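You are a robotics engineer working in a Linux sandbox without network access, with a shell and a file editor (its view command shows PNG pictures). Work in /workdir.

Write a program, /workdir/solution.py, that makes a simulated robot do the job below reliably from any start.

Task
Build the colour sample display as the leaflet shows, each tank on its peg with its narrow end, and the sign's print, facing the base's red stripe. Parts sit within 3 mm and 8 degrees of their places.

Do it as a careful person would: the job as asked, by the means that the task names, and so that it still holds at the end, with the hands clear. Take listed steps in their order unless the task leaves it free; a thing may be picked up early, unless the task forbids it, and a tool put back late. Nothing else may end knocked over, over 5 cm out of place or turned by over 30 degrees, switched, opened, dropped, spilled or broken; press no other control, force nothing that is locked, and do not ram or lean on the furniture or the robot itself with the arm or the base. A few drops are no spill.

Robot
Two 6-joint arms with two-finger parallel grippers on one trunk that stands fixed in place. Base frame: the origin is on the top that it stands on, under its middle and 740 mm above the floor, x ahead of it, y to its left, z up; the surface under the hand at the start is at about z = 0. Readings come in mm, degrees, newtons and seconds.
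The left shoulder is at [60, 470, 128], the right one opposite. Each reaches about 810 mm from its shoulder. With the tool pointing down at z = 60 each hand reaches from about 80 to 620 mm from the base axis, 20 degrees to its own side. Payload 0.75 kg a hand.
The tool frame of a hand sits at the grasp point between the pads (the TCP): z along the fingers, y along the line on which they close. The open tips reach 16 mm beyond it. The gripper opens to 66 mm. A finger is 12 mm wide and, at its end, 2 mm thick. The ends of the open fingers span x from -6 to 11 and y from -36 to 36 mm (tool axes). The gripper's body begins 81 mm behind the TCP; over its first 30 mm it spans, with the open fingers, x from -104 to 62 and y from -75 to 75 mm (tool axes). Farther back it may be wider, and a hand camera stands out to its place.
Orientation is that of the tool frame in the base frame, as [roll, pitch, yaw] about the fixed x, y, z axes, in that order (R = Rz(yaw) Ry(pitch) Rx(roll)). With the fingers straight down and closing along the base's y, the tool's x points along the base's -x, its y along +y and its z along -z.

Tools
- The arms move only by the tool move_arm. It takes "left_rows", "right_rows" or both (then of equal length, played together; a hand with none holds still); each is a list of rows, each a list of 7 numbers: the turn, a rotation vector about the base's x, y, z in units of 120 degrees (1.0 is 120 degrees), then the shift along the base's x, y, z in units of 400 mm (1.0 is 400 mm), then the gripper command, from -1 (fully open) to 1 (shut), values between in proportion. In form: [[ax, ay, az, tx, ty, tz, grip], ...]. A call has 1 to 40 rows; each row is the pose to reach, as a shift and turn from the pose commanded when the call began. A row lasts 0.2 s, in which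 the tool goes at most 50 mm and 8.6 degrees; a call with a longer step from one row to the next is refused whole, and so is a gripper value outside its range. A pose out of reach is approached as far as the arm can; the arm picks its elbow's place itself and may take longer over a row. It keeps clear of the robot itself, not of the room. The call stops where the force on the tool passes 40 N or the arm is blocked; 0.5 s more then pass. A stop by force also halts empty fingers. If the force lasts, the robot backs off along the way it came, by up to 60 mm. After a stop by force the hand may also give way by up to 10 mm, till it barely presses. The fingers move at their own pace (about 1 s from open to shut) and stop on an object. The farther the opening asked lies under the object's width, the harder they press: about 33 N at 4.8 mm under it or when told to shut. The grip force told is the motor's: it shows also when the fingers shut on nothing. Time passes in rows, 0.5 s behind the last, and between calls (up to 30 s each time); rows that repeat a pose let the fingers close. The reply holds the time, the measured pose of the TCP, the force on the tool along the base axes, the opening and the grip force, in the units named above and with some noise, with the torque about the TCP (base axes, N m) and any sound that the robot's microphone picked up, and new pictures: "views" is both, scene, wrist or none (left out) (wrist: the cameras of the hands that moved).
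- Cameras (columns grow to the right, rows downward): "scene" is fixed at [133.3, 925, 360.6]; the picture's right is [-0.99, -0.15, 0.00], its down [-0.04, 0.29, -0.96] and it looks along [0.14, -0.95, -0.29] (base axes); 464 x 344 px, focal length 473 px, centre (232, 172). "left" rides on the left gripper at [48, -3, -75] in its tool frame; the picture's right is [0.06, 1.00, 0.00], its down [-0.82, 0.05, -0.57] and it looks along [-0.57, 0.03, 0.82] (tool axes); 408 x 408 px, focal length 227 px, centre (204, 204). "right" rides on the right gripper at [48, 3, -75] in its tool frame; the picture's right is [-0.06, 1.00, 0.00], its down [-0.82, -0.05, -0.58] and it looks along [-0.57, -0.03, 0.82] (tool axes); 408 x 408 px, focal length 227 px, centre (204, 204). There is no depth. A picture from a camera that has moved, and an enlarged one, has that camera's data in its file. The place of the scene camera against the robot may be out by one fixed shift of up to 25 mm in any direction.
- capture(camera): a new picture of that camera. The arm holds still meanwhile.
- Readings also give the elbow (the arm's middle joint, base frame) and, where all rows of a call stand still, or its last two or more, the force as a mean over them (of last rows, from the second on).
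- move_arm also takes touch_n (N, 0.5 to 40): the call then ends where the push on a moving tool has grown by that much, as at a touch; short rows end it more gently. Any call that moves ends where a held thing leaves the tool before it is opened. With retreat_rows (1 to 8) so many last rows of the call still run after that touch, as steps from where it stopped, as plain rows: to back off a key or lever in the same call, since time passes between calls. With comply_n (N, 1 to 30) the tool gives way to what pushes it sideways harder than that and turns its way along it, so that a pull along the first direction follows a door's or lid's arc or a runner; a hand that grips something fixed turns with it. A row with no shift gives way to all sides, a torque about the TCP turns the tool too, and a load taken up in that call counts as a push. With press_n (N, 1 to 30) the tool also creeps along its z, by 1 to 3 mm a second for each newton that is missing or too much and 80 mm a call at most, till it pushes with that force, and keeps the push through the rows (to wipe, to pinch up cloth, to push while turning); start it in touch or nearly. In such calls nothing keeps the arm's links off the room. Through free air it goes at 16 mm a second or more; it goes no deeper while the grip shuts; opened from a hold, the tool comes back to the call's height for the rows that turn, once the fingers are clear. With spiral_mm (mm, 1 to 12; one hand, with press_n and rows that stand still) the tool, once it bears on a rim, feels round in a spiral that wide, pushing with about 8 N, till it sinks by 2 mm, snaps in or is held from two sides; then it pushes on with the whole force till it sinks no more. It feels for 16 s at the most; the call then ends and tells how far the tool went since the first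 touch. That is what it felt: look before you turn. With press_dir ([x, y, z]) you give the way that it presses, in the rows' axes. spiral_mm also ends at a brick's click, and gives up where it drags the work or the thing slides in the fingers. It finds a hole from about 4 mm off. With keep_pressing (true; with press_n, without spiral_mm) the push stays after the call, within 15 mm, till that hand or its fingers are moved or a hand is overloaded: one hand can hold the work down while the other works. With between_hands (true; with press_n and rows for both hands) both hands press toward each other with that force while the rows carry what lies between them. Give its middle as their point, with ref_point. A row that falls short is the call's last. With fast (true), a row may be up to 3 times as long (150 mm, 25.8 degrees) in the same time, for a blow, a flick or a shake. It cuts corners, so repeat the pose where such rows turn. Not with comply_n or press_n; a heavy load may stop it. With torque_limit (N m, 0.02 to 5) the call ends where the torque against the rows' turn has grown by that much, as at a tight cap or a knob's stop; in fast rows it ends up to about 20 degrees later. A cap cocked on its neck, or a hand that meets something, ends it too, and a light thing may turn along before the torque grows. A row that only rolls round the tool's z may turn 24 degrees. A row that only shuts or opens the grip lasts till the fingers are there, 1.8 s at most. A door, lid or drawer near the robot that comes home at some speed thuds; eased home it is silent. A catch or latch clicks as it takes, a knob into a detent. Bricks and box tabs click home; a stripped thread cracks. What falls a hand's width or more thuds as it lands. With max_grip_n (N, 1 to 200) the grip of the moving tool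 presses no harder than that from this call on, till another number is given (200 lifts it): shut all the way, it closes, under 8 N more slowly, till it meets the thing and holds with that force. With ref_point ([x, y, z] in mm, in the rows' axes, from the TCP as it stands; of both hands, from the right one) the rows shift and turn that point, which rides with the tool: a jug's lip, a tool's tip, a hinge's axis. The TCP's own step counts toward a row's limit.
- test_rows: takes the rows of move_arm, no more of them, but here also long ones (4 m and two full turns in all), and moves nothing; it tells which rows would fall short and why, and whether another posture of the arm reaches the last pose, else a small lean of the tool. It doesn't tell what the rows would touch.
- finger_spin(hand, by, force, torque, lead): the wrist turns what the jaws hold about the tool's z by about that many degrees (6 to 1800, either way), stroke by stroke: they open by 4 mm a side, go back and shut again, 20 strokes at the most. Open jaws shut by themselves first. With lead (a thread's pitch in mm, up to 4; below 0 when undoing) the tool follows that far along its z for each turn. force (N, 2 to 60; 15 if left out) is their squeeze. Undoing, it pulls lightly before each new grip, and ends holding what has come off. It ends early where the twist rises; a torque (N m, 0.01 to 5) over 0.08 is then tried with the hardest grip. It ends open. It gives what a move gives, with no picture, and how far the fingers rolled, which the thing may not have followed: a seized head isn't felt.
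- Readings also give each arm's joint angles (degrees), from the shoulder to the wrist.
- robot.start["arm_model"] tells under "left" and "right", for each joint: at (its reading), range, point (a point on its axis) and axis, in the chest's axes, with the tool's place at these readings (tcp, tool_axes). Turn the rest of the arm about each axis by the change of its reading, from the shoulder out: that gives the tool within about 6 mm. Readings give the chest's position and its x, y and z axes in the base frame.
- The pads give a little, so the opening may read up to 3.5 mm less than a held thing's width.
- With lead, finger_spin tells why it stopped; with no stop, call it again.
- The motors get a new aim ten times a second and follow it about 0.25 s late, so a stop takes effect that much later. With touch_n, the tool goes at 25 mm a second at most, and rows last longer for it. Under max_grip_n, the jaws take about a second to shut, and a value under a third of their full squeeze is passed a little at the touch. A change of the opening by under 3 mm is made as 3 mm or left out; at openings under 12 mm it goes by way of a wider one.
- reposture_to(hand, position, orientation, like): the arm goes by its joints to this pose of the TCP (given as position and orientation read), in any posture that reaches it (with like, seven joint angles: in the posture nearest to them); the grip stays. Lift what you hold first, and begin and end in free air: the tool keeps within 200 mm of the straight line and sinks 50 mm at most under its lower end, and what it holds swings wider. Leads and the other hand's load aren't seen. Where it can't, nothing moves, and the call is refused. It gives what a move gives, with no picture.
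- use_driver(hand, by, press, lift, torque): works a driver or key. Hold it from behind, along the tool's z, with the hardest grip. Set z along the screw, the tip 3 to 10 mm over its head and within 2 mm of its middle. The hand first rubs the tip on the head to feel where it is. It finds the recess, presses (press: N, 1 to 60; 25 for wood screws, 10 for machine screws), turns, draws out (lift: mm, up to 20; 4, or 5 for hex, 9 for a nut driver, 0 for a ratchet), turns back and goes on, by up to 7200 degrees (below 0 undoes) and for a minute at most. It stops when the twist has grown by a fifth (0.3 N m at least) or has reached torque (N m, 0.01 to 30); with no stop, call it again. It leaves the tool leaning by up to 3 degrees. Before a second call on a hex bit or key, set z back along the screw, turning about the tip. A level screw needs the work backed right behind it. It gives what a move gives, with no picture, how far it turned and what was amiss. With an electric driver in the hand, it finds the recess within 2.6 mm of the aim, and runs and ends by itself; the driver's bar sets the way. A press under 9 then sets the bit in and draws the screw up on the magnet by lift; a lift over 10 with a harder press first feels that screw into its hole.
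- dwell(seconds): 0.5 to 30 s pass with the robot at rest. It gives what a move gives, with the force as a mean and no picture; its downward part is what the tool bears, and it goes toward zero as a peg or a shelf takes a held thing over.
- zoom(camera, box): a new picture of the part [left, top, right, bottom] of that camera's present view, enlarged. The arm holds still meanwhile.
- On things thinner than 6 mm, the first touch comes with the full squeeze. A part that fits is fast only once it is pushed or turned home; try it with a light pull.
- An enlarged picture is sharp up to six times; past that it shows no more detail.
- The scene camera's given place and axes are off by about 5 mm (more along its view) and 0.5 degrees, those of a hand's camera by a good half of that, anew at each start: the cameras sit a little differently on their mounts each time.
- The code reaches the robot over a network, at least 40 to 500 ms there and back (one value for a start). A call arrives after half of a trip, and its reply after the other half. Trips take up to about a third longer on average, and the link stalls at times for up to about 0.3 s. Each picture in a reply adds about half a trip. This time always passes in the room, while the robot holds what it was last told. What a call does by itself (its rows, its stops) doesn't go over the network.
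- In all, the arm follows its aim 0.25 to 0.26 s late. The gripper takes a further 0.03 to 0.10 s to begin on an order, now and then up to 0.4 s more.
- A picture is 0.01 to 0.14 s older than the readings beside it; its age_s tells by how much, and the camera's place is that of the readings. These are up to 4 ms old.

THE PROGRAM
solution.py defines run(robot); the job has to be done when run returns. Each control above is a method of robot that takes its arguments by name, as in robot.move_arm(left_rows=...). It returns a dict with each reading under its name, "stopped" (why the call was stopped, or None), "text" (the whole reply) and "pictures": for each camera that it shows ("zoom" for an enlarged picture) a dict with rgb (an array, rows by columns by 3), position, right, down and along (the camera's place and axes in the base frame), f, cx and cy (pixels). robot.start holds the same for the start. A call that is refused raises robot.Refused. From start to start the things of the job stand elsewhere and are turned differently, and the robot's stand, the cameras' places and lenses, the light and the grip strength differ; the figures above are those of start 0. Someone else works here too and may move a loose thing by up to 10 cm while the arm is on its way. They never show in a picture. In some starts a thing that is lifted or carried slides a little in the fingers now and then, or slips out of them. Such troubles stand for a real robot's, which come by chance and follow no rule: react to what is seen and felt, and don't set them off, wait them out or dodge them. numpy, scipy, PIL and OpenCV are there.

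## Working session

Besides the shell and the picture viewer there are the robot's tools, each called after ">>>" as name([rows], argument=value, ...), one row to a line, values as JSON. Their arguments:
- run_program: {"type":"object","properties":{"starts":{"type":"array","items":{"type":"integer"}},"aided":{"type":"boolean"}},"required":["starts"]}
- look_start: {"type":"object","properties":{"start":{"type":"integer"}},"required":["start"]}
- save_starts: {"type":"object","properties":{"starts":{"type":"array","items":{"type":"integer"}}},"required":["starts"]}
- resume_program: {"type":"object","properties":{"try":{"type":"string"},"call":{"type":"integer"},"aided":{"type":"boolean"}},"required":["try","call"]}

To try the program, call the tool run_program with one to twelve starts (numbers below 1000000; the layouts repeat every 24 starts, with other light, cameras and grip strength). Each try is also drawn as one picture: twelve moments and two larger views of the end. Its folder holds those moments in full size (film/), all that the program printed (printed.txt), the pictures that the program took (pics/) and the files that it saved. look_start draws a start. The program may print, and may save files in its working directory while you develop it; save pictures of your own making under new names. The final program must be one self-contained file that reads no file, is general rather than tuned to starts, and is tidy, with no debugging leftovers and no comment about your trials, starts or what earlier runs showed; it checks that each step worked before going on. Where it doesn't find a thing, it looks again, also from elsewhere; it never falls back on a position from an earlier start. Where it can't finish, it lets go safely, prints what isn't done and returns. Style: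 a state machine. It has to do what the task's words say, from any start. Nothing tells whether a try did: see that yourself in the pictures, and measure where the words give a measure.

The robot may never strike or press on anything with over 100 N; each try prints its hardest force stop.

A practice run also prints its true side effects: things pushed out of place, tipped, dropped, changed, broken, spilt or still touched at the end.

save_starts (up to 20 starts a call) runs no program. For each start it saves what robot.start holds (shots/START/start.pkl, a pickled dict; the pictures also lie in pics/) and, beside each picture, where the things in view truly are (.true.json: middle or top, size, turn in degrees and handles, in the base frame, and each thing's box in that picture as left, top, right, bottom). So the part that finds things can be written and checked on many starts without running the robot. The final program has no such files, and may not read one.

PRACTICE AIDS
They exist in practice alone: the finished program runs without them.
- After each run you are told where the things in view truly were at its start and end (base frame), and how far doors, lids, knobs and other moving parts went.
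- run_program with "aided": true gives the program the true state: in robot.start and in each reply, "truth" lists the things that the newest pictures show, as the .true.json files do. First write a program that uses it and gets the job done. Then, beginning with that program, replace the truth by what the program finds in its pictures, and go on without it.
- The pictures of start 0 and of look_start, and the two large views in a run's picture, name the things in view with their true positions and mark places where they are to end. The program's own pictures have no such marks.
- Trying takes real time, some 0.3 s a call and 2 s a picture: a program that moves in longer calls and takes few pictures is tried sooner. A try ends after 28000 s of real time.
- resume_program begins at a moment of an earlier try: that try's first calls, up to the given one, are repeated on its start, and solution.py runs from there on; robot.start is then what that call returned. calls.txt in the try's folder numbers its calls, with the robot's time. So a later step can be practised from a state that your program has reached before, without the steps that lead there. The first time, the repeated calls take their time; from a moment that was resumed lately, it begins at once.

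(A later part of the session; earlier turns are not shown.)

>>> run_program(starts=[12,13,14,15,16,17,18,19,20,21,22,23], aided=true)

```text
start 12: the program ran to its end; ended at 158 s after 68 calls; force stops 0; side effects: none; picture: runs/012_start12/film.png
truly, at the start (base frame, mm): black display base middle [253.0, -3.0, 10.0], turned 94.0 degrees; stepped side panel middle [326.0, 377.0, 64.0], turned -88.0 degrees; stepped side panel middle [325.0, 422.0, 64.0], turned -88.0 degrees; pegged shelf middle [296.0, 240.0, 23.0], turned -8.0 degrees; pegged shelf middle [462.0, -237.0, 22.0], turned 120.0 degrees; red sample tank middle [390.0, -475.0, 13.0], turned -151.0 degrees; orange sample tank middle [432.0, -46.0, 13.0], turned 16.0 degrees; yellow sample tank middle [672.0, -299.0, 13.0], turned 9.0 degrees; green sample tank middle [591.0, -430.0, 13.0], turned 143.0 degrees; blue sample tank middle [321.0, -353.0, 13.0], turned -54.0 degrees; purple sample tank middle [217.0, -309.0, 13.0], turned 148.0 degrees; black sample tank middle [209.0, -386.0, 13.0], turned -93.0 degrees; white sample tank middle [94.0, -112.0, 13.0], turned -75.0 degrees; teal header sign middle [319.0, 332.0, 40.0], turned 2.0 degrees; shelf rest middle [296.0, 240.0, 8.0], turned -8.0 degrees; shelf rest middle [371.0, -223.0, 8.0], turned 3.0 degrees
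truly, at the end (base frame, mm): black display base middle [253.0, -3.0, 10.0], turned 94.0 degrees; stepped side panel middle [326.0, 377.0, 64.0], turned -88.0 degrees; stepped side panel middle [325.0, 422.0, 64.0], turned -88.0 degrees; pegged shelf middle [296.0, 240.0, 23.0], turned -8.0 degrees; pegged shelf middle [462.0, -237.0, 22.0], turned 120.0 degrees; red sample tank middle [390.0, -475.0, 13.0], turned -151.0 degrees; orange sample tank middle [432.0, -46.0, 13.0], turned 16.0 degrees; green sample tank middle [591.0, -430.0, 13.0], turned 143.0 degrees; blue sample tank middle [321.0, -353.0, 13.0], turned -54.0 degrees; purple sample tank middle [217.0, -309.0, 13.0], turned 148.0 degrees; black sample tank middle [209.0, -386.0, 13.0], turned -93.0 degrees; white sample tank middle [94.0, -112.0, 13.0], turned -75.0 degrees; teal header sign middle [319.0, 332.0, 40.0], turned 2.0 degrees; teal vinyl stripe middle [402.0, 486.0, 70.0], turned -180.0 degrees; slotted rack middle [317.0, 377.0, 9.0], turned -88.0 degrees; orange felt squeegee middle [279.0, 580.0, 5.0], turned -86.0 degrees
survey 2.608964093
[(154, 0), (82, 1), (159, 3), (79, 4), (155, 5)]
left (0.88, array([ 2.07, -1.36,  1.99, 21.36,  6.68,  1.68]))
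left (0.85, array([ 0.22, -0.45, -0.05,  0.69,  3.11, -0.88]))
left (0.9, array([-0.51, -0.15,  0.39, -1.09,  1.98, -0.75]))
left (0.95, array([ 0.37, -0.21,  0.16, -1.28,  0.93, -0.7 ]))
left (0.91, array([ 0.12, -0.01,  0.04, -0.68,  0.57, -0.77]))
left (0.89, array([ 0.01,  0.11, -0.12, -1.53, -0.55, -0.07]))
left (0.94, array([-0.16,  0.12, -0.03,  0.87, -0.12,  0.15]))
left (0.82, array([-0.06, -0.06, -0.05,  0.04,  0.41,  0.71]))
cal 13.988553876 [ 0.24 -0.02 -0.18  1.6   0.43 -0.53  0.08  0.03  0.13  1.79 -0.67  3.55 -0.01 -0.02 -0.14 -0.13]
survey 3.103176306
right (0.97, array([ -1.5 ,  -1.92,   3.66,   2.48,  -6.03, -13.24]))
right (0.84, array([-0.81, -0.36, -0.73, 11.2 , -5.67, -2.79]))
right (0.89, array([ 0.24, -0.31, -0.3 ,  1.27,  1.77,  1.5 ]))
right (0.86, array([-0.19, -0.11, -0.23,  1.32, -0.89, -0.56]))
right (0.86, array([-0.02, -0.12, -0.09,  0.15, -0.79, -0.26]))
right (0.9, array([-0.07, -0.07,  0.04, -0.28,  0.46,  0.07]))
right (0.95, array([-0.  , -0.06, -0.03, -0.48,  0.29,  0.06]))
right (0.84, array([-0.04, -0.04,  0.04, -0.5 ,  0.44,  0.25]))
right (0.93, array([ 0.03, -0.05, -0.06, -0.14,  0.05,  0.05]))
cal 15.273691632 [-0.07 -0.01  0.12  1.24  0.49 -3.33 -0.55 -0.17 -0.27  1.86 -0.66  2.31 -0.    0.01 -0.02 -0.18]
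[256.66  -1.59  20.08] 93.85534189091952

start 13: the program crashed; ended at 78 s after 36 calls; force stops 0; side effects: none; picture: runs/012_start13/film.png
truly, at the start (base frame, mm): black display base middle [279.0, 34.0, 10.0], turned -23.0 degrees; stepped side panel middle [349.0, 407.0, 64.0], turned -75.0 degrees; stepped side panel middle [338.0, 450.0, 64.0], turned -75.0 degrees; pegged shelf middle [237.0, 245.0, 23.0], turned 3.0 degrees; pegged shelf middle [334.0, -204.0, 23.0], turned 1.0 degrees; red sample tank middle [142.0, -209.0, 13.0], turned -99.0 degrees; orange sample tank middle [419.0, -272.0, 13.0], turned 76.0 degrees; yellow sample tank middle [516.0, -437.0, 13.0], turned 89.0 degrees; blue sample tank middle [388.0, -367.0, 13.0], turned -87.0 degrees; purple sample tank middle [224.0, -395.0, 13.0], turned 171.0 degrees; black sample tank middle [254.0, -305.0, 13.0], turned 124.0 degrees; white sample tank middle [527.0, -237.0, 13.0], turned -143.0 degrees; teal header sign middle [352.0, 361.0, 40.0], turned 15.0 degrees; sample display leaflet middle [591.0, 71.0, 133.0], turned -93.0 degrees; shelf rest middle [334.0, -204.0, 8.0], turned 1.0 degrees; shelf rest middle [237.0, 245.0, 8.0], turned 3.0 degrees
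truly, at the end (base frame, mm): black display base middle [279.0, 34.0, 10.0], turned -23.0 degrees; stepped side panel middle [349.0, 407.0, 64.0], turned -75.0 degrees; stepped side panel middle [338.0, 450.0, 64.0], turned -75.0 degrees; pegged shelf middle [237.0, 245.0, 23.0], turned 3.0 degrees; pegged shelf middle [334.0, -204.0, 23.0], turned 1.0 degrees; red sample tank middle [142.0, -209.0, 13.0], turned -99.0 degrees; orange sample tank middle [419.0, -272.0, 13.0], turned 76.0 degrees; yellow sample tank middle [516.0, -437.0, 13.0], turned 89.0 degrees; green sample tank middle [116.0, -296.0, 13.0], turned -113.0 degrees; blue sample tank middle [388.0, -367.0, 13.0], turned -87.0 degrees; purple sample tank middle [224.0, -395.0, 13.0], turned 171.0 degrees; black sample tank middle [254.0, -305.0, 13.0], turned 124.0 degrees; white sample tank middle [527.0, -237.0, 13.0], turned -143.0 degrees; teal header sign middle [352.0, 361.0, 40.0], turned 15.0 degrees; teal vinyl stripe middle [352.0, 536.0, 70.0], turned -180.0 degrees; short black film piece middle [330.0, 612.0, 70.0], turned -180.0 degrees
survey 2.6701640319999997
[(214, 0), (60, 1), (104, 2), (82, 3), (133, 4)]
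left (0.92, array([ 0.32, -1.26,  0.15, -3.9 ,  1.11, -2.58]))
left (0.79, array([ 0.14,  0.22,  0.04, -0.72,  0.18, -1.05]))
left (0.85, array([ 0.09,  0.04,  0.31, -0.14,  0.54, -0.88]))
left (0.87, array([-0.18, -0.03, -0.07,  0.77,  0.37,  1.28]))
left (0.94, array([ 0.11,  0.06, -0.04,  0.56, -0.11, -0.47]))
left (0.96, array([ 0.04,  0.05,  0.02, -0.11,  0.62, -0.11]))
left (0.94, array([-0.06, -0.21,  0.04, -0.05,  0.29, -0.63]))
left (0.95, array([ 0.01, -0.03, -0.01,  0.7 ,  0.04, -0.43]))
cal 12.949459337 [-0.12 -0.02 -0.14  0.61  0.27 -1.29 -0.09  0.09 -0.12  1.4   1.68  2.39  0.01  0.1  -0.2  -0.2 ]
Traceback (most recent call last):
  File "solution.py", line 1249, in run
    t=time.process_time();views=s.survey(arm,6);print('survey',time.process_time()-t)
                                ~~~~~~~~^^^^^^^
  File "solution.py", line 1165, in survey
    views = [view for view in (self.explore(arm, worth) for _ in range(count)) if view is not None]
                              ^^^^^^^^^^^^^^^^^^^^^^^^^^^^^^^^^^^^^^^^^^^^^^^^
  File "solution.py", line 1165, in <genexpr>
    views = [view for view in (self.explore(arm, worth) for _ in range(count)) if view is not None]
                               ~~~~~~~~~~~~^^^^^^^^^^^^
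  File "solution.py", line 1157, in explore
    view = cell.look_from_best(arm, qs, lambda camera: seen(camera) @ worth)
  File "solution.py", line 1075, in look_from_best
    if values[k] > 0 and self.travel(arm, qs[k]):
                         ~~~~~~~~~~~^^^^^^^^^^^^
  File "solution.py", line 1042, in travel
    arm.follow(q[None])
    ~~~~~~~~~~^^^^^^^^^
  File "solution.py", line 719, in follow
    self.send(rows[first:first + MAX_ROWS])
    ~~~~~~~~~^^^^^^^^^^^^^^^^^^^^^^^^^^^^^^
  File "solution.py", line 699, in send
    raise Stopped(trouble)
<run_path>.Stopped: stopped in row 9 (right hand): the arm was blocked (upper arm on something outside); the commanded pose is now the measured one

start 14: the program ran to its end; ended at 159 s after 66 calls; force stops 0; side effects: none; picture: runs/012_start14/film.png
truly, at the start (base frame, mm): black display base middle [359.0, 4.0, 10.0], turned -22.0 degrees; stepped side panel middle [485.0, 358.0, 64.0], turned -83.0 degrees; stepped side panel middle [479.0, 402.0, 64.0], turned -83.0 degrees; pegged shelf middle [288.0, 211.0, 21.0], turned -3.0 degrees; pegged shelf middle [352.0, -224.0, 23.0], turned 0.0 degrees; red sample tank middle [216.0, -505.0, 13.0], turned 29.0 degrees; orange sample tank middle [406.0, -461.0, 13.0], turned 151.0 degrees; yellow sample tank middle [594.0, -407.0, 13.0], turned 107.0 degrees; green sample tank middle [218.0, -329.0, 13.0], turned -23.0 degrees; blue sample tank middle [656.0, -288.0, 13.0], turned 167.0 degrees; purple sample tank middle [504.0, -371.0, 13.0], turned 51.0 degrees; black sample tank middle [341.0, -341.0, 13.0], turned -147.0 degrees; white sample tank middle [554.0, -297.0, 13.0], turned 128.0 degrees; teal header sign middle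 [481.0, 312.0, 40.0], turned 7.0 degrees; shelf rest middle [397.0, 221.0, 8.0], turned -1.0 degrees; shelf rest middle [352.0, -224.0, 8.0], turned 0.0 degrees
truly, at the end (base frame, mm): black display base middle [359.0, 4.0, 10.0], turned -22.0 degrees; stepped side panel middle [485.0, 358.0, 64.0], turned -83.0 degrees; stepped side panel middle [479.0, 402.0, 64.0], turned -83.0 degrees; pegged shelf middle [288.0, 211.0, 21.0], turned -3.0 degrees; pegged shelf middle [352.0, -224.0, 23.0], turned 0.0 degrees; red sample tank middle [216.0, -505.0, 13.0], turned 29.0 degrees; orange sample tank middle [406.0, -461.0, 13.0], turned 151.0 degrees; yellow sample tank middle [594.0, -407.0, 13.0], turned 107.0 degrees; green sample tank middle [218.0, -329.0, 13.0], turned -23.0 degrees; blue sample tank middle [656.0, -288.0, 13.0], turned 167.0 degrees; purple sample tank middle [504.0, -371.0, 13.0], turned 51.0 degrees; black sample tank middle [341.0, -341.0, 13.0], turned -147.0 degrees; white sample tank middle [554.0, -297.0, 13.0], turned 128.0 degrees; teal header sign middle [481.0, 312.0, 40.0], turned 7.0 degrees; teal vinyl stripe middle [402.0, 486.0, 70.0], turned -180.0 degrees; short black film piece middle [380.0, 562.0, 70.0], turned -180.0 degrees
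survey 2.7541539549999996
[(199, 0), (95, 1), (126, 2), (70, 3), (131, 4), (239, 5)]
left (0.93, array([-0.65, -1.1 ,  1.1 ,  8.02, -3.72,  2.43]))
left (0.88, array([ 0.21,  0.1 ,  0.15, -0.95,  0.12, -0.82]))
left (0.92, array([-0.09, -0.01,  0.04, -0.44,  0.69, -0.33]))
left (0.96, array([-0.04,  0.02, -0.05, -0.03,  0.29, -0.09]))
left (0.96, array([-0.06,  0.01,  0.  ,  0.33, -0.37, -0.09]))
left (0.89, array([-0.14, -0.04, -0.06,  0.32,  0.4 , -0.26]))
left (0.85, array([-0.03,  0.05,  0.01,  0.41,  0.52, -0.14]))
left (0.93, array([ 0.05,  0.01, -0.  ,  0.43,  0.03,  0.18]))
cal 15.469434715 [ 0.27  0.16 -0.13 -0.4  -0.58 -0.2  -0.02 -0.28  0.21  1.98  0.18  2.67 -0.01 -0.04 -0.28 -0.13]
survey 2.767463384999999
right (0.91, array([-0.18,  1.38, -0.39,  3.11,  1.87, -4.64]))
right (0.99, array([ 1.22, -0.21, -0.52,  5.63, 12.86, 11.83]))
right (0.99, array([-0.2 ,  0.08,  0.3 , -4.51,  0.15,  0.48]))
right (0.97, array([ 0.08, -0.16, -0.28, -0.06,  0.92,  0.61]))
right (0.98, array([ 0.1 ,  0.12,  0.15,  0.05,  1.04, -0.07]))
right (0.99, array([-0.03, -0.02, -0.  , -0.17, -0.12,  0.07]))
right (0.98, array([-0.03, -0.14,  0.04, -0.18,  0.57, -0.03]))
right (0.97, array([ 0.1 ,  0.01, -0.11,  0.12, -0.02,  0.05]))
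right (0.99, array([-0.12,  0.09, -0.02,  0.18, -0.04, -0.78]))
cal 15.762315983999997 [-0.29  0.03 -0.08  5.45 -0.97 -2.99  0.01 -0.22  0.38 -0.14 -0.25 -1.63  0.03  0.    0.15  0.13]
[357.96   3.07  19.89] -21.244088550204005

start 15: the program ran to its end; ended at 161 s after 71 calls; force stops 0; side effects: none; picture: runs/012_start15/film.png
truly, at the start (base frame, mm): black display base middle [271.0, -20.0, 10.0], turned 63.0 degrees; stepped side panel middle [355.0, 338.0, 64.0], turned -102.0 degrees; stepped side panel middle [364.0, 382.0, 64.0], turned -102.0 degrees; pegged shelf middle [396.0, 195.0, 23.0], turned 3.0 degrees; pegged shelf middle [283.0, -234.0, 22.0], turned -1.0 degrees; red sample tank middle [374.0, -366.0, 13.0], turned -7.0 degrees; orange sample tank middle [632.0, -227.0, 13.0], turned -49.0 degrees; yellow sample tank middle [261.0, -524.0, 13.0], turned -96.0 degrees; green sample tank middle [363.0, -507.0, 13.0], turned 117.0 degrees; blue sample tank middle [230.0, -334.0, 13.0], turned 69.0 degrees; purple sample tank middle [594.0, -331.0, 13.0], turned 139.0 degrees; black sample tank middle [289.0, -400.0, 13.0], turned 113.0 degrees; white sample tank middle [470.0, -58.0, 13.0], turned -163.0 degrees; teal header sign middle [336.0, 296.0, 40.0], turned -12.0 degrees; shelf rest middle [396.0, 195.0, 8.0], turned 3.0 degrees; shelf rest middle [380.0, -220.0, 8.0], turned 0.0 degrees
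truly, at the end (base frame, mm): black display base middle [271.0, -20.0, 10.0], turned 63.0 degrees; stepped side panel middle [355.0, 338.0, 64.0], turned -102.0 degrees; stepped side panel middle [364.0, 382.0, 64.0], turned -102.0 degrees; pegged shelf middle [396.0, 195.0, 23.0], turned 3.0 degrees; pegged shelf middle [283.0, -234.0, 22.0], turned -1.0 degrees; red sample tank middle [374.0, -366.0, 13.0], turned -7.0 degrees; yellow sample tank middle [261.0, -524.0, 13.0], turned -96.0 degrees; green sample tank middle [363.0, -507.0, 13.0], turned 117.0 degrees; blue sample tank middle [230.0, -334.0, 13.0], turned 69.0 degrees; black sample tank middle [289.0, -400.0, 13.0], turned 113.0 degrees; teal header sign middle [336.0, 296.0, 40.0], turned -12.0 degrees; shelf rest middle [380.0, -220.0, 8.0], turned 0.0 degrees; short black film piece middle [380.0, 562.0, 70.0], turned -180.0 degrees; orange felt squeegee middle [279.0, 580.0, 5.0], turned -86.0 degrees; slotted rack middle [346.0, 340.0, 9.0], turned -102.0 degrees; long black film piece middle [434.0, 643.0, 70.0], turned -180.0 degrees
survey 2.443638285
[(209, 0), (83, 2)]
left (0.97, array([ 0.42,  0.31, -0.13,  2.48,  6.7 , -5.5 ]))
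left (0.88, array([-1.27,  0.05, -0.58, -4.96, -5.27,  6.61]))
left (0.95, array([ 0.05, -0.03,  0.02,  0.17,  2.7 , -1.35]))
left (0.98, array([ 0.15, -0.02,  0.02,  1.77, -0.35,  0.12]))
left (0.98, array([ 0.35,  0.19, -0.04, -1.33,  1.88, -2.59]))
left (0.95, array([ 0.01,  0.06,  0.08,  0.65,  0.24, -0.26]))
left (0.94, array([-0.08, -0.15,  0.07,  0.72,  0.27,  0.96]))
left (0.97, array([ 0.11, -0.04, -0.04, -0.12,  0.  ,  0.29]))
cal 13.484377186 [ 0.12 -0.01  0.08 -0.17 -0.28 -0.07 -0.03 -0.23  0.08 -0.69  2.16 -1.14  0.01  0.09  0.04 -0.38]
survey 2.9280906500000015
right (0.96, array([ 5.33,  5.09, -5.58,  9.29, 22.24, 37.95]))
right (0.92, array([ 0.93, -0.8 , -0.5 , 10.65,  2.7 ,  7.79]))
right (0.85, array([-0.19,  0.13,  0.11,  2.67, -1.22, -0.36]))
right (0.88, array([ 0.59,  0.8 ,  0.48, -1.07,  0.83, -2.68]))
right (0.84, array([-0.17,  0.25,  0.14,  0.26, -1.47, -3.79]))
right (0.83, array([ 0.15,  0.26,  0.19, -0.14, -0.53,  1.01]))
right (0.81, array([-0.05,  0.08, -0.02,  0.5 , -0.95, -1.54]))
right (0.89, array([ 0.17, -0.02, -0.09, -0.33,  0.09, -0.31]))
right (0.84, array([-0.08,  0.19,  0.11, -0.33, -0.25, -0.06]))
cal 17.340340395000002 [-0.4   0.22 -0.14  2.09  0.06 -1.44  2.61  0.3  -0.26 -5.84 -1.38 -2.55 -0.03 -0.02  0.43  0.27]
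[268.48 -20.15  18.55] 63.63758279281752

start 16: the program ran to its end; ended at 153 s after 68 calls; force stops 0; side effects: none; picture: runs/012_start16/film.png
truly, at the start (base frame, mm): black display base middle [276.0, -3.0, 10.0], turned 48.0 degrees; stepped side panel middle [340.0, 365.0, 64.0], turned -81.0 degrees; stepped side panel middle [333.0, 409.0, 64.0], turned -81.0 degrees; pegged shelf middle [423.0, 234.0, 17.0], turned 1.0 degrees; pegged shelf middle [399.0, -228.0, 23.0], turned -1.0 degrees; red sample tank middle [518.0, -478.0, 13.0], turned -146.0 degrees; orange sample tank middle [251.0, -419.0, 13.0], turned 8.0 degrees; yellow sample tank middle [142.0, -239.0, 13.0], turned 90.0 degrees; green sample tank middle [293.0, -304.0, 13.0], turned 99.0 degrees; blue sample tank middle [532.0, -383.0, 13.0], turned 10.0 degrees; purple sample tank middle [696.0, -301.0, 13.0], turned 167.0 degrees; black sample tank middle [403.0, -361.0, 13.0], turned 31.0 degrees; white sample tank middle [480.0, -343.0, 13.0], turned 3.0 degrees; teal header sign middle [338.0, 319.0, 40.0], turned 9.0 degrees; short black film piece middle [380.0, 562.0, 70.0], turned -180.0 degrees; long black film piece middle [434.0, 643.0, 70.0], turned -180.0 degrees
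truly, at the end (base frame, mm): black display base middle [276.0, -3.0, 10.0], turned 48.0 degrees; stepped side panel middle [340.0, 365.0, 64.0], turned -81.0 degrees; stepped side panel middle [333.0, 409.0, 64.0], turned -81.0 degrees; pegged shelf middle [423.0, 234.0, 17.0], turned 1.0 degrees; pegged shelf middle [399.0, -228.0, 23.0], turned -1.0 degrees; red sample tank middle [518.0, -478.0, 13.0], turned -146.0 degrees; orange sample tank middle [251.0, -419.0, 13.0], turned 8.0 degrees; yellow sample tank middle [142.0, -239.0, 13.0], turned 90.0 degrees; green sample tank middle [293.0, -304.0, 13.0], turned 99.0 degrees; blue sample tank middle [532.0, -383.0, 13.0], turned 10.0 degrees; purple sample tank middle [696.0, -301.0, 13.0], turned 167.0 degrees; black sample tank middle [403.0, -361.0, 13.0], turned 31.0 degrees; white sample tank middle [480.0, -343.0, 13.0], turned 3.0 degrees; teal header sign middle [338.0, 319.0, 40.0], turned 9.0 degrees; teal vinyl stripe middle [402.0, 486.0, 70.0], turned -180.0 degrees; short black film piece middle [380.0, 562.0, 70.0], turned -180.0 degrees
survey 2.504250561
[(83, 0), (165, 1), (179, 3), (196, 4)]
left (0.86, array([ 0.65, -0.84,  2.3 , 18.82,  4.49, -2.85]))
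left (0.93, array([-0.27,  0.06, -0.34, -0.01, -3.04,  1.45]))
left (0.87, array([-0.03, -0.14,  0.08,  0.52,  0.15, -0.04]))
left (0.89, array([ 0.16,  0.1 , -0.09, -0.12,  0.31, -1.96]))
left (0.86, array([-0.08, -0.08,  0.09,  0.17, -0.37,  1.08]))
left (0.86, array([ 0.01, -0.  ,  0.03, -0.54, -0.12,  0.01]))
left (0.8, array([ 0.06,  0.05, -0.  , -0.12,  0.05, -0.05]))
left (0.83, array([-0.03, -0.05,  0.  ,  0.06,  0.12, -0.04]))
cal 12.288164755999999 [ 0.32  0.12 -0.09 -2.69  0.75 -1.24  0.02 -0.08  0.01  2.38 -0.44  1.12 -0.03 -0.12 -0.32 -0.19]
survey 2.7987074120000006
right (0.98, array([ -1.8 ,   1.37,   3.83, -11.81,  -6.8 ,  -8.27]))
right (0.97, array([-0.28, -0.92, -0.96, 13.62, -1.75,  1.46]))
right (0.91, array([ 0.22, -0.14,  0.01,  1.42,  0.62,  1.65]))
right (0.97, array([ 0.12,  0.04,  0.23, -0.72,  0.94, -1.13]))
right (0.91, array([-0.  ,  0.07,  0.06, -0.  ,  0.4 ,  0.69]))
right (0.9, array([-0.  ,  0.07,  0.07, -0.19, -0.14,  0.17]))
right (0.94, array([-0.03,  0.02,  0.01, -0.19, -0.26,  0.18]))
right (0.96, array([-0.06,  0.08,  0.06, -0.77,  1.11, -0.83]))
right (0.93, array([-0.03, -0.01,  0.05, -0.47,  0.04, -0.04]))
cal 15.323828385 [-0.05 -0.09 -0.03  1.13  0.45 -2.72 -0.34  0.12 -0.21  2.07 -2.61 -0.34  0.03  0.11  0.28  0.04]
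[281.98  -2.62  19.66] 48.48661080091904

start 17: the program crashed; ended at 76 s after 35 calls; force stops 0; side effects: none; picture: runs/012_start17/film.png
truly, at the start (base frame, mm): black display base middle [293.0, 31.0, 10.0], turned -80.0 degrees; stepped side panel middle [316.0, 413.0, 64.0], turned -87.0 degrees; stepped side panel middle [314.0, 458.0, 64.0], turned -87.0 degrees; pegged shelf middle [280.0, 254.0, 23.0], turned -5.0 degrees; pegged shelf middle [391.0, -185.0, 23.0], turned 3.0 degrees; red sample tank middle [639.0, -210.0, 13.0], turned 110.0 degrees; orange sample tank middle [53.0, -188.0, 13.0], turned 151.0 degrees; yellow sample tank middle [484.0, -406.0, 13.0], turned -5.0 degrees; green sample tank middle [237.0, -328.0, 13.0], turned 32.0 degrees; purple sample tank middle [464.0, -30.0, 13.0], turned 112.0 degrees; black sample tank middle [324.0, -308.0, 13.0], turned 11.0 degrees; white sample tank middle [421.0, -370.0, 13.0], turned 46.0 degrees; teal header sign middle [310.0, 368.0, 40.0], turned 3.0 degrees; shelf rest middle [352.0, 238.0, 8.0], turned -11.0 degrees; sample display leaflet middle [641.0, 89.0, 133.0], turned -94.0 degrees; shelf rest middle [391.0, -185.0, 8.0], turned 3.0 degrees
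truly, at the end (base frame, mm): black display base middle [293.0, 31.0, 10.0], turned -80.0 degrees; stepped side panel middle [316.0, 413.0, 64.0], turned -87.0 degrees; stepped side panel middle [314.0, 458.0, 64.0], turned -87.0 degrees; pegged shelf middle [280.0, 254.0, 23.0], turned -5.0 degrees; pegged shelf middle [391.0, -185.0, 23.0], turned 3.0 degrees; red sample tank middle [639.0, -210.0, 13.0], turned 110.0 degrees; orange sample tank middle [53.0, -188.0, 13.0], turned 151.0 degrees; yellow sample tank middle [484.0, -406.0, 13.0], turned -5.0 degrees; green sample tank middle [237.0, -328.0, 13.0], turned 32.0 degrees; blue sample tank middle [149.0, -201.0, 13.0], turned -52.0 degrees; purple sample tank middle [464.0, -30.0, 13.0], turned 112.0 degrees; black sample tank middle [324.0, -308.0, 13.0], turned 11.0 degrees; white sample tank middle [421.0, -370.0, 13.0], turned 46.0 degrees; teal header sign middle [310.0, 368.0, 40.0], turned 3.0 degrees; teal vinyl stripe middle [402.0, 536.0, 70.0], turned -180.0 degrees; slotted rack middle [307.0, 413.0, 9.0], turned -87.0 degrees
survey 2.678625016
[(145, 0), (126, 1), (129, 2), (111, 3), (102, 5)]
left (0.94, array([-1.28, -0.65, -1.49, -7.84, -4.46,  8.29]))
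left (0.84, array([ 0.04, -0.12, -0.29, -2.45, -1.95,  0.67]))
left (0.91, array([-0.3 , -0.04, -0.12, -3.42, -3.07,  0.72]))
left (0.88, array([-0.14, -0.11,  0.02,  0.32, -1.49,  1.99]))
left (0.9, array([ 0.08, -0.02,  0.07,  0.02,  1.7 , -1.05]))
left (0.9, array([ 0.07,  0.08,  0.01,  0.69,  0.16, -0.42]))
left (0.88, array([ 0.05,  0.05,  0.01,  0.17, -0.69,  0.24]))
left (0.9, array([ 0.11,  0.09,  0.  ,  0.19, -0.08,  0.82]))
cal 14.706281703999998 [-0.14 -0.    0.02  1.52 -0.34  1.27 -0.06 -0.19 -0.21  2.34  2.23 -0.18  0.01 -0.05 -0.06 -0.17]
Traceback (most recent call last):
  File "solution.py", line 1249, in run
    t=time.process_time();views=s.survey(arm,6);print('survey',time.process_time()-t)
                                ~~~~~~~~^^^^^^^
  File "solution.py", line 1165, in survey
    views = [view for view in (self.explore(arm, worth) for _ in range(count)) if view is not None]
                              ^^^^^^^^^^^^^^^^^^^^^^^^^^^^^^^^^^^^^^^^^^^^^^^^
  File "solution.py", line 1165, in <genexpr>
    views = [view for view in (self.explore(arm, worth) for _ in range(count)) if view is not None]
                               ~~~~~~~~~~~~^^^^^^^^^^^^
  File "solution.py", line 1157, in explore
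    view = cell.look_from_best(arm, qs, lambda camera: seen(camera) @ worth)
  File "solution.py", line 1075, in look_from_best
    if values[k] > 0 and self.travel(arm, qs[k]):
                         ~~~~~~~~~~~^^^^^^^^^^^^
  File "solution.py", line 1042, in travel
    arm.follow(q[None])
    ~~~~~~~~~~^^^^^^^^^
  File "solution.py", line 719, in follow
    self.send(rows[first:first + MAX_ROWS])
    ~~~~~~~~~^^^^^^^^^^^^^^^^^^^^^^^^^^^^^^
  File "solution.py", line 699, in send
    raise Stopped(trouble)
<run_path>.Stopped: stopped in row 9 (right hand): the arm was blocked (upper arm on something outside); the commanded pose is now the measured one

start 18: the program crashed; ended at 98 s after 45 calls; force stops 0; side effects: none; picture: runs/012_start18/film.png
truly, at the start (base frame, mm): black display base middle [358.0, -23.0, 10.0], turned -85.0 degrees; stepped side panel middle [378.0, 382.0, 64.0], turned -90.0 degrees; stepped side panel middle [378.0, 427.0, 64.0], turned -90.0 degrees; pegged shelf middle [331.0, 216.0, 23.0], turned 9.0 degrees; pegged shelf middle [424.0, -221.0, 23.0], turned 0.0 degrees; red sample tank middle [352.0, -364.0, 13.0], turned 76.0 degrees; orange sample tank middle [558.0, -305.0, 13.0], turned 149.0 degrees; yellow sample tank middle [344.0, -504.0, 13.0], turned 90.0 degrees; green sample tank middle [208.0, -166.0, 13.0], turned -123.0 degrees; blue sample tank middle [473.0, -425.0, 13.0], turned 14.0 degrees; purple sample tank middle [512.0, -105.0, 13.0], turned -132.0 degrees; black sample tank middle [372.0, -303.0, 13.0], turned -104.0 degrees; white sample tank middle [104.0, -340.0, 13.0], turned 49.0 degrees; teal header sign middle [369.0, 337.0, 40.0], turned 0.0 degrees; shelf rest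 middle [424.0, -221.0, 8.0], turned 0.0 degrees; shelf rest middle [347.0, 233.0, 8.0], turned 15.0 degrees
truly, at the end (base frame, mm): black display base middle [358.0, -23.0, 10.0], turned -85.0 degrees; stepped side panel middle [378.0, 382.0, 64.0], turned -90.0 degrees; stepped side panel middle [378.0, 427.0, 64.0], turned -90.0 degrees; pegged shelf middle [331.0, 216.0, 23.0], turned 9.0 degrees; pegged shelf middle [424.0, -221.0, 23.0], turned 0.0 degrees; red sample tank middle [352.0, -364.0, 13.0], turned 76.0 degrees; orange sample tank middle [558.0, -305.0, 13.0], turned 149.0 degrees; yellow sample tank middle [344.0, -504.0, 13.0], turned 90.0 degrees; green sample tank middle [208.0, -166.0, 13.0], turned -123.0 degrees; blue sample tank middle [473.0, -425.0, 13.0], turned 14.0 degrees; purple sample tank middle [512.0, -105.0, 13.0], turned -132.0 degrees; black sample tank middle [372.0, -303.0, 13.0], turned -104.0 degrees; white sample tank middle [104.0, -340.0, 13.0], turned 49.0 degrees; teal header sign middle [369.0, 337.0, 40.0], turned 0.0 degrees; teal vinyl stripe middle [402.0, 486.0, 70.0], turned -180.0 degrees; short black film piece middle [380.0, 562.0, 70.0], turned -180.0 degrees
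survey 2.7032414670000002
[(213, 0), (67, 1), (80, 2), (181, 5)]
left (0.8, array([ 0.54, -0.36,  0.55,  6.16,  5.76, -2.92]))
left (0.88, array([ 0.38, -0.28,  0.21,  3.65,  0.98, -0.96]))
left (0.96, array([ 0.25,  0.05,  0.01,  0.9 ,  5.11, -2.47]))
left (0.77, array([-0.02,  0.16, -0.33, -6.51,  2.07, -1.4 ]))
left (0.95, array([-0.19, -0.16,  0.01,  1.37, -1.3 ,  2.54]))
left (0.88, array([ 0.01,  0.03,  0.06, -1.59,  0.21, -0.58]))
left (0.88, array([-0.12, -0.02,  0.06,  0.65, -0.57,  0.77]))
left (0.86, array([ 0.06, -0.07, -0.1 , -0.23, -0.74,  0.97]))
cal 15.359371453000001 [ 0.27  0.18 -0.09 -0.8   0.73 -0.6   0.08  0.31 -0.65 -3.4   1.43  1.06 -0.02  0.08  0.11 -0.04]
Traceback (most recent call last):
  File "solution.py", line 1249, in run
    t=time.process_time();views=s.survey(arm,6);print('survey',time.process_time()-t)
                                ~~~~~~~~^^^^^^^
  File "solution.py", line 1165, in survey
    views = [view for view in (self.explore(arm, worth) for _ in range(count)) if view is not None]
                              ^^^^^^^^^^^^^^^^^^^^^^^^^^^^^^^^^^^^^^^^^^^^^^^^
  File "solution.py", line 1165, in <genexpr>
    views = [view for view in (self.explore(arm, worth) for _ in range(count)) if view is not None]
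                               ~~~~~~~~~~~~^^^^^^^^^^^^
  File "solution.py", line 1157, in explore
    view = cell.look_from_best(arm, qs, lambda camera: seen(camera) @ worth)
  File "solution.py", line 1075, in look_from_best
    if values[k] > 0 and self.travel(arm, qs[k]):
                         ~~~~~~~~~~~^^^^^^^^^^^^
  File "solution.py", line 1042, in travel
    arm.follow(q[None])
    ~~~~~~~~~~^^^^^^^^^
  File "solution.py", line 719, in follow
    self.send(rows[first:first + MAX_ROWS])
    ~~~~~~~~~^^^^^^^^^^^^^^^^^^^^^^^^^^^^^^
  File "solution.py", line 699, in send
    raise Stopped(trouble)
<run_path>.Stopped: stopped in row 18 (right hand): the arm was blocked; the commanded pose is now the measured one

start 19: the program crashed; ended at 115 s after 50 calls; force stops 0; side effects: none; picture: runs/012_start19/film.png
truly, at the start (base frame, mm): black display base middle [213.0, -20.0, 10.0], turned -82.0 degrees; stepped side panel middle [338.0, 326.0, 64.0], turned -96.0 degrees; stepped side panel middle [342.0, 371.0, 64.0], turned -96.0 degrees; pegged shelf middle [462.0, 59.0, 7.0], turned 100.0 degrees; pegged shelf middle [303.0, -269.0, 23.0], turned 8.0 degrees; red sample tank middle [651.0, -356.0, 13.0], turned 144.0 degrees; orange sample tank middle [396.0, -159.0, 13.0], turned 90.0 degrees; yellow sample tank middle [461.0, -370.0, 13.0], turned -55.0 degrees; green sample tank middle [168.0, -360.0, 13.0], turned -36.0 degrees; blue sample tank middle [481.0, -255.0, 13.0], turned -154.0 degrees; purple sample tank middle [419.0, -453.0, 13.0], turned -39.0 degrees; black sample tank middle [264.0, -391.0, 13.0], turned -53.0 degrees; white sample tank middle [498.0, -446.0, 13.0], turned 73.0 degrees; teal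 header sign middle [325.0, 282.0, 40.0], turned -6.0 degrees; shelf rest middle [303.0, -269.0, 8.0], turned 8.0 degrees; shelf rest middle [352.0, 208.0, 8.0], turned -4.0 degrees
truly, at the end (base frame, mm): black display base middle [213.0, -20.0, 10.0], turned -82.0 degrees; stepped side panel middle [338.0, 326.0, 64.0], turned -96.0 degrees; stepped side panel middle [342.0, 371.0, 64.0], turned -96.0 degrees; pegged shelf middle [462.0, 59.0, 7.0], turned 100.0 degrees; pegged shelf middle [303.0, -269.0, 23.0], turned 8.0 degrees; red sample tank middle [651.0, -356.0, 13.0], turned 144.0 degrees; orange sample tank middle [396.0, -159.0, 13.0], turned 90.0 degrees; yellow sample tank middle [461.0, -370.0, 13.0], turned -55.0 degrees; green sample tank middle [168.0, -360.0, 13.0], turned -36.0 degrees; blue sample tank middle [481.0, -255.0, 13.0], turned -154.0 degrees; purple sample tank middle [419.0, -453.0, 13.0], turned -39.0 degrees; black sample tank middle [264.0, -391.0, 13.0], turned -53.0 degrees; white sample tank middle [498.0, -446.0, 13.0], turned 73.0 degrees; teal header sign middle [325.0, 282.0, 40.0], turned -6.0 degrees; short black film piece middle [380.0, 562.0, 70.0], turned -180.0 degrees; orange felt squeegee middle [279.0, 580.0, 5.0], turned -86.0 degrees
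survey 2.311725556
[(204, 0), (136, 2), (128, 3), (142, 4)]
left (0.91, array([ 0.51, -0.59,  0.25,  1.88, -2.19,  0.2 ]))
left (0.81, array([-0.12, -0.23, -0.29, -3.03, -0.81,  0.02]))
left (0.93, array([-0.1 , -0.2 ,  0.34,  2.63, -0.3 ,  2.44]))
left (0.94, array([0.04, 0.03, 0.22, 0.33, 0.27, 0.06]))
left (0.83, array([-0.09, -0.22,  0.04, -0.03,  0.98,  0.58]))
left (0.92, array([-0.03,  0.  , -0.01,  0.11,  0.26, -0.27]))
left (0.97, array([-0.07,  0.01, -0.05, -0.1 ,  0.37,  0.37]))
left (0.93, array([-0.07, -0.02, -0.05, -0.23, -0.35,  0.17]))
cal 13.365370101 [-0.04 -0.05 -0.09 -0.23  0.48 -2.36 -0.06 -0.21 -0.11  3.64 -1.21  1.15  0.01  0.05 -0.08 -0.07]
survey 2.9205510750000023
right (0.91, array([-2.12, -1.71,  1.22, 17.61, -9.61, -9.49]))
right (0.95, array([-2.48,  1.11,  1.45, -9.27, -1.98, -8.53]))
Traceback (most recent call last):
  File "solution.py", line 1254, in run
    s.calibrate(arm,cal,9);print('cal',time.process_time()-t,arm.errors)
    ~~~~~~~~~~~^^^^^^^^^^^
  File "solution.py", line 1194, in calibrate
    view = cell.look_from_best(arm, qs, worth)
  File "solution.py", line 1075, in look_from_best
    if values[k] > 0 and self.travel(arm, qs[k]):
                         ~~~~~~~~~~~^^^^^^^^^^^^
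  File "solution.py", line 1042, in travel
    arm.follow(q[None])
    ~~~~~~~~~~^^^^^^^^^
  File "solution.py", line 719, in follow
    self.send(rows[first:first + MAX_ROWS])
    ~~~~~~~~~^^^^^^^^^^^^^^^^^^^^^^^^^^^^^^
  File "solution.py", line 699, in send
    raise Stopped(trouble)
<run_path>.Stopped: stopped in row 8 (right hand): the arm was blocked; the commanded pose is now the measured one

start 20: the program ran to its end; ended at 153 s after 71 calls; force stops 0; side effects: none; picture: runs/012_start20/film.png
truly, at the start (base frame, mm): black display base middle [242.0, 7.0, 10.0], turned 163.0 degrees; stepped side panel middle [367.0, 315.0, 64.0], turned -93.0 degrees; stepped side panel middle [369.0, 360.0, 64.0], turned -93.0 degrees; pegged shelf middle [506.0, 100.0, 7.0], turned 86.0 degrees; pegged shelf middle [332.0, -217.0, 23.0], turned 8.0 degrees; red sample tank middle [500.0, -193.0, 13.0], turned -13.0 degrees; orange sample tank middle [107.0, -321.0, 13.0], turned -19.0 degrees; yellow sample tank middle [656.0, -448.0, 13.0], turned 87.0 degrees; green sample tank middle [394.0, -495.0, 13.0], turned -3.0 degrees; blue sample tank middle [328.0, -350.0, 13.0], turned -93.0 degrees; purple sample tank middle [462.0, -371.0, 13.0], turned 131.0 degrees; black sample tank middle [199.0, -404.0, 13.0], turned -159.0 degrees; white sample tank middle [474.0, -116.0, 13.0], turned -30.0 degrees; teal header sign middle [355.0, 270.0, 40.0], turned -3.0 degrees; shelf rest middle [332.0, -217.0, 8.0], turned 8.0 degrees; shelf rest middle [380.0, 200.0, 8.0], turned 0.0 degrees
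truly, at the end (base frame, mm): black display base middle [242.0, 7.0, 10.0], turned 163.0 degrees; stepped side panel middle [367.0, 315.0, 64.0], turned -93.0 degrees; stepped side panel middle [369.0, 360.0, 64.0], turned -93.0 degrees; pegged shelf middle [506.0, 100.0, 7.0], turned 86.0 degrees; pegged shelf middle [332.0, -217.0, 23.0], turned 8.0 degrees; red sample tank middle [500.0, -193.0, 13.0], turned -13.0 degrees; orange sample tank middle [107.0, -321.0, 13.0], turned -19.0 degrees; yellow sample tank middle [656.0, -448.0, 13.0], turned 87.0 degrees; blue sample tank middle [328.0, -350.0, 13.0], turned -93.0 degrees; purple sample tank middle [462.0, -371.0, 13.0], turned 131.0 degrees; black sample tank middle [199.0, -404.0, 13.0], turned -159.0 degrees; white sample tank middle [474.0, -116.0, 13.0], turned -30.0 degrees; teal header sign middle [355.0, 270.0, 40.0], turned -3.0 degrees; teal vinyl stripe middle [402.0, 486.0, 70.0], turned -180.0 degrees; short black film piece middle [380.0, 562.0, 70.0], turned -180.0 degrees; shelf rest middle [332.0, -217.0, 8.0], turned 8.0 degrees
survey 2.59889275
[(209, 0), (156, 3), (193, 5)]
left (0.84, array([ 0.82, -1.62,  0.38,  3.34,  1.14, -4.58]))
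left (0.88, array([ 0.44, -0.13,  0.35,  1.15,  1.36, -1.65]))
left (0.86, array([-0.02,  0.16,  0.  ,  0.86, -1.62,  1.98]))
left (0.79, array([0.04, 0.01, 0.08, 1.91, 0.17, 0.29]))
left (0.92, array([ 0.35, -0.14,  0.24, -1.52,  0.83, -1.33]))
left (0.91, array([-0.19,  0.05,  0.08,  1.01,  1.37, -0.13]))
left (0.9, array([ 0.14, -0.04, -0.01, -0.92, -0.07, -0.67]))
left (0.93, array([-0.15, -0.06,  0.03,  0.71, -0.13,  1.25]))
cal 14.155805993000001 [ 0.15 -0.15 -0.07 -0.09 -2.52  1.89 -0.04  0.41 -0.4   3.14 -0.81  2.08  0.03  0.05 -0.09 -0.12]
survey 2.972116280999998
right (0.94, array([-0.79, -2.98,  1.03, 20.34,  7.68,  3.24]))
right (0.94, array([ -0.92,   0.97,   1.97, -17.39,   6.49,   1.24]))
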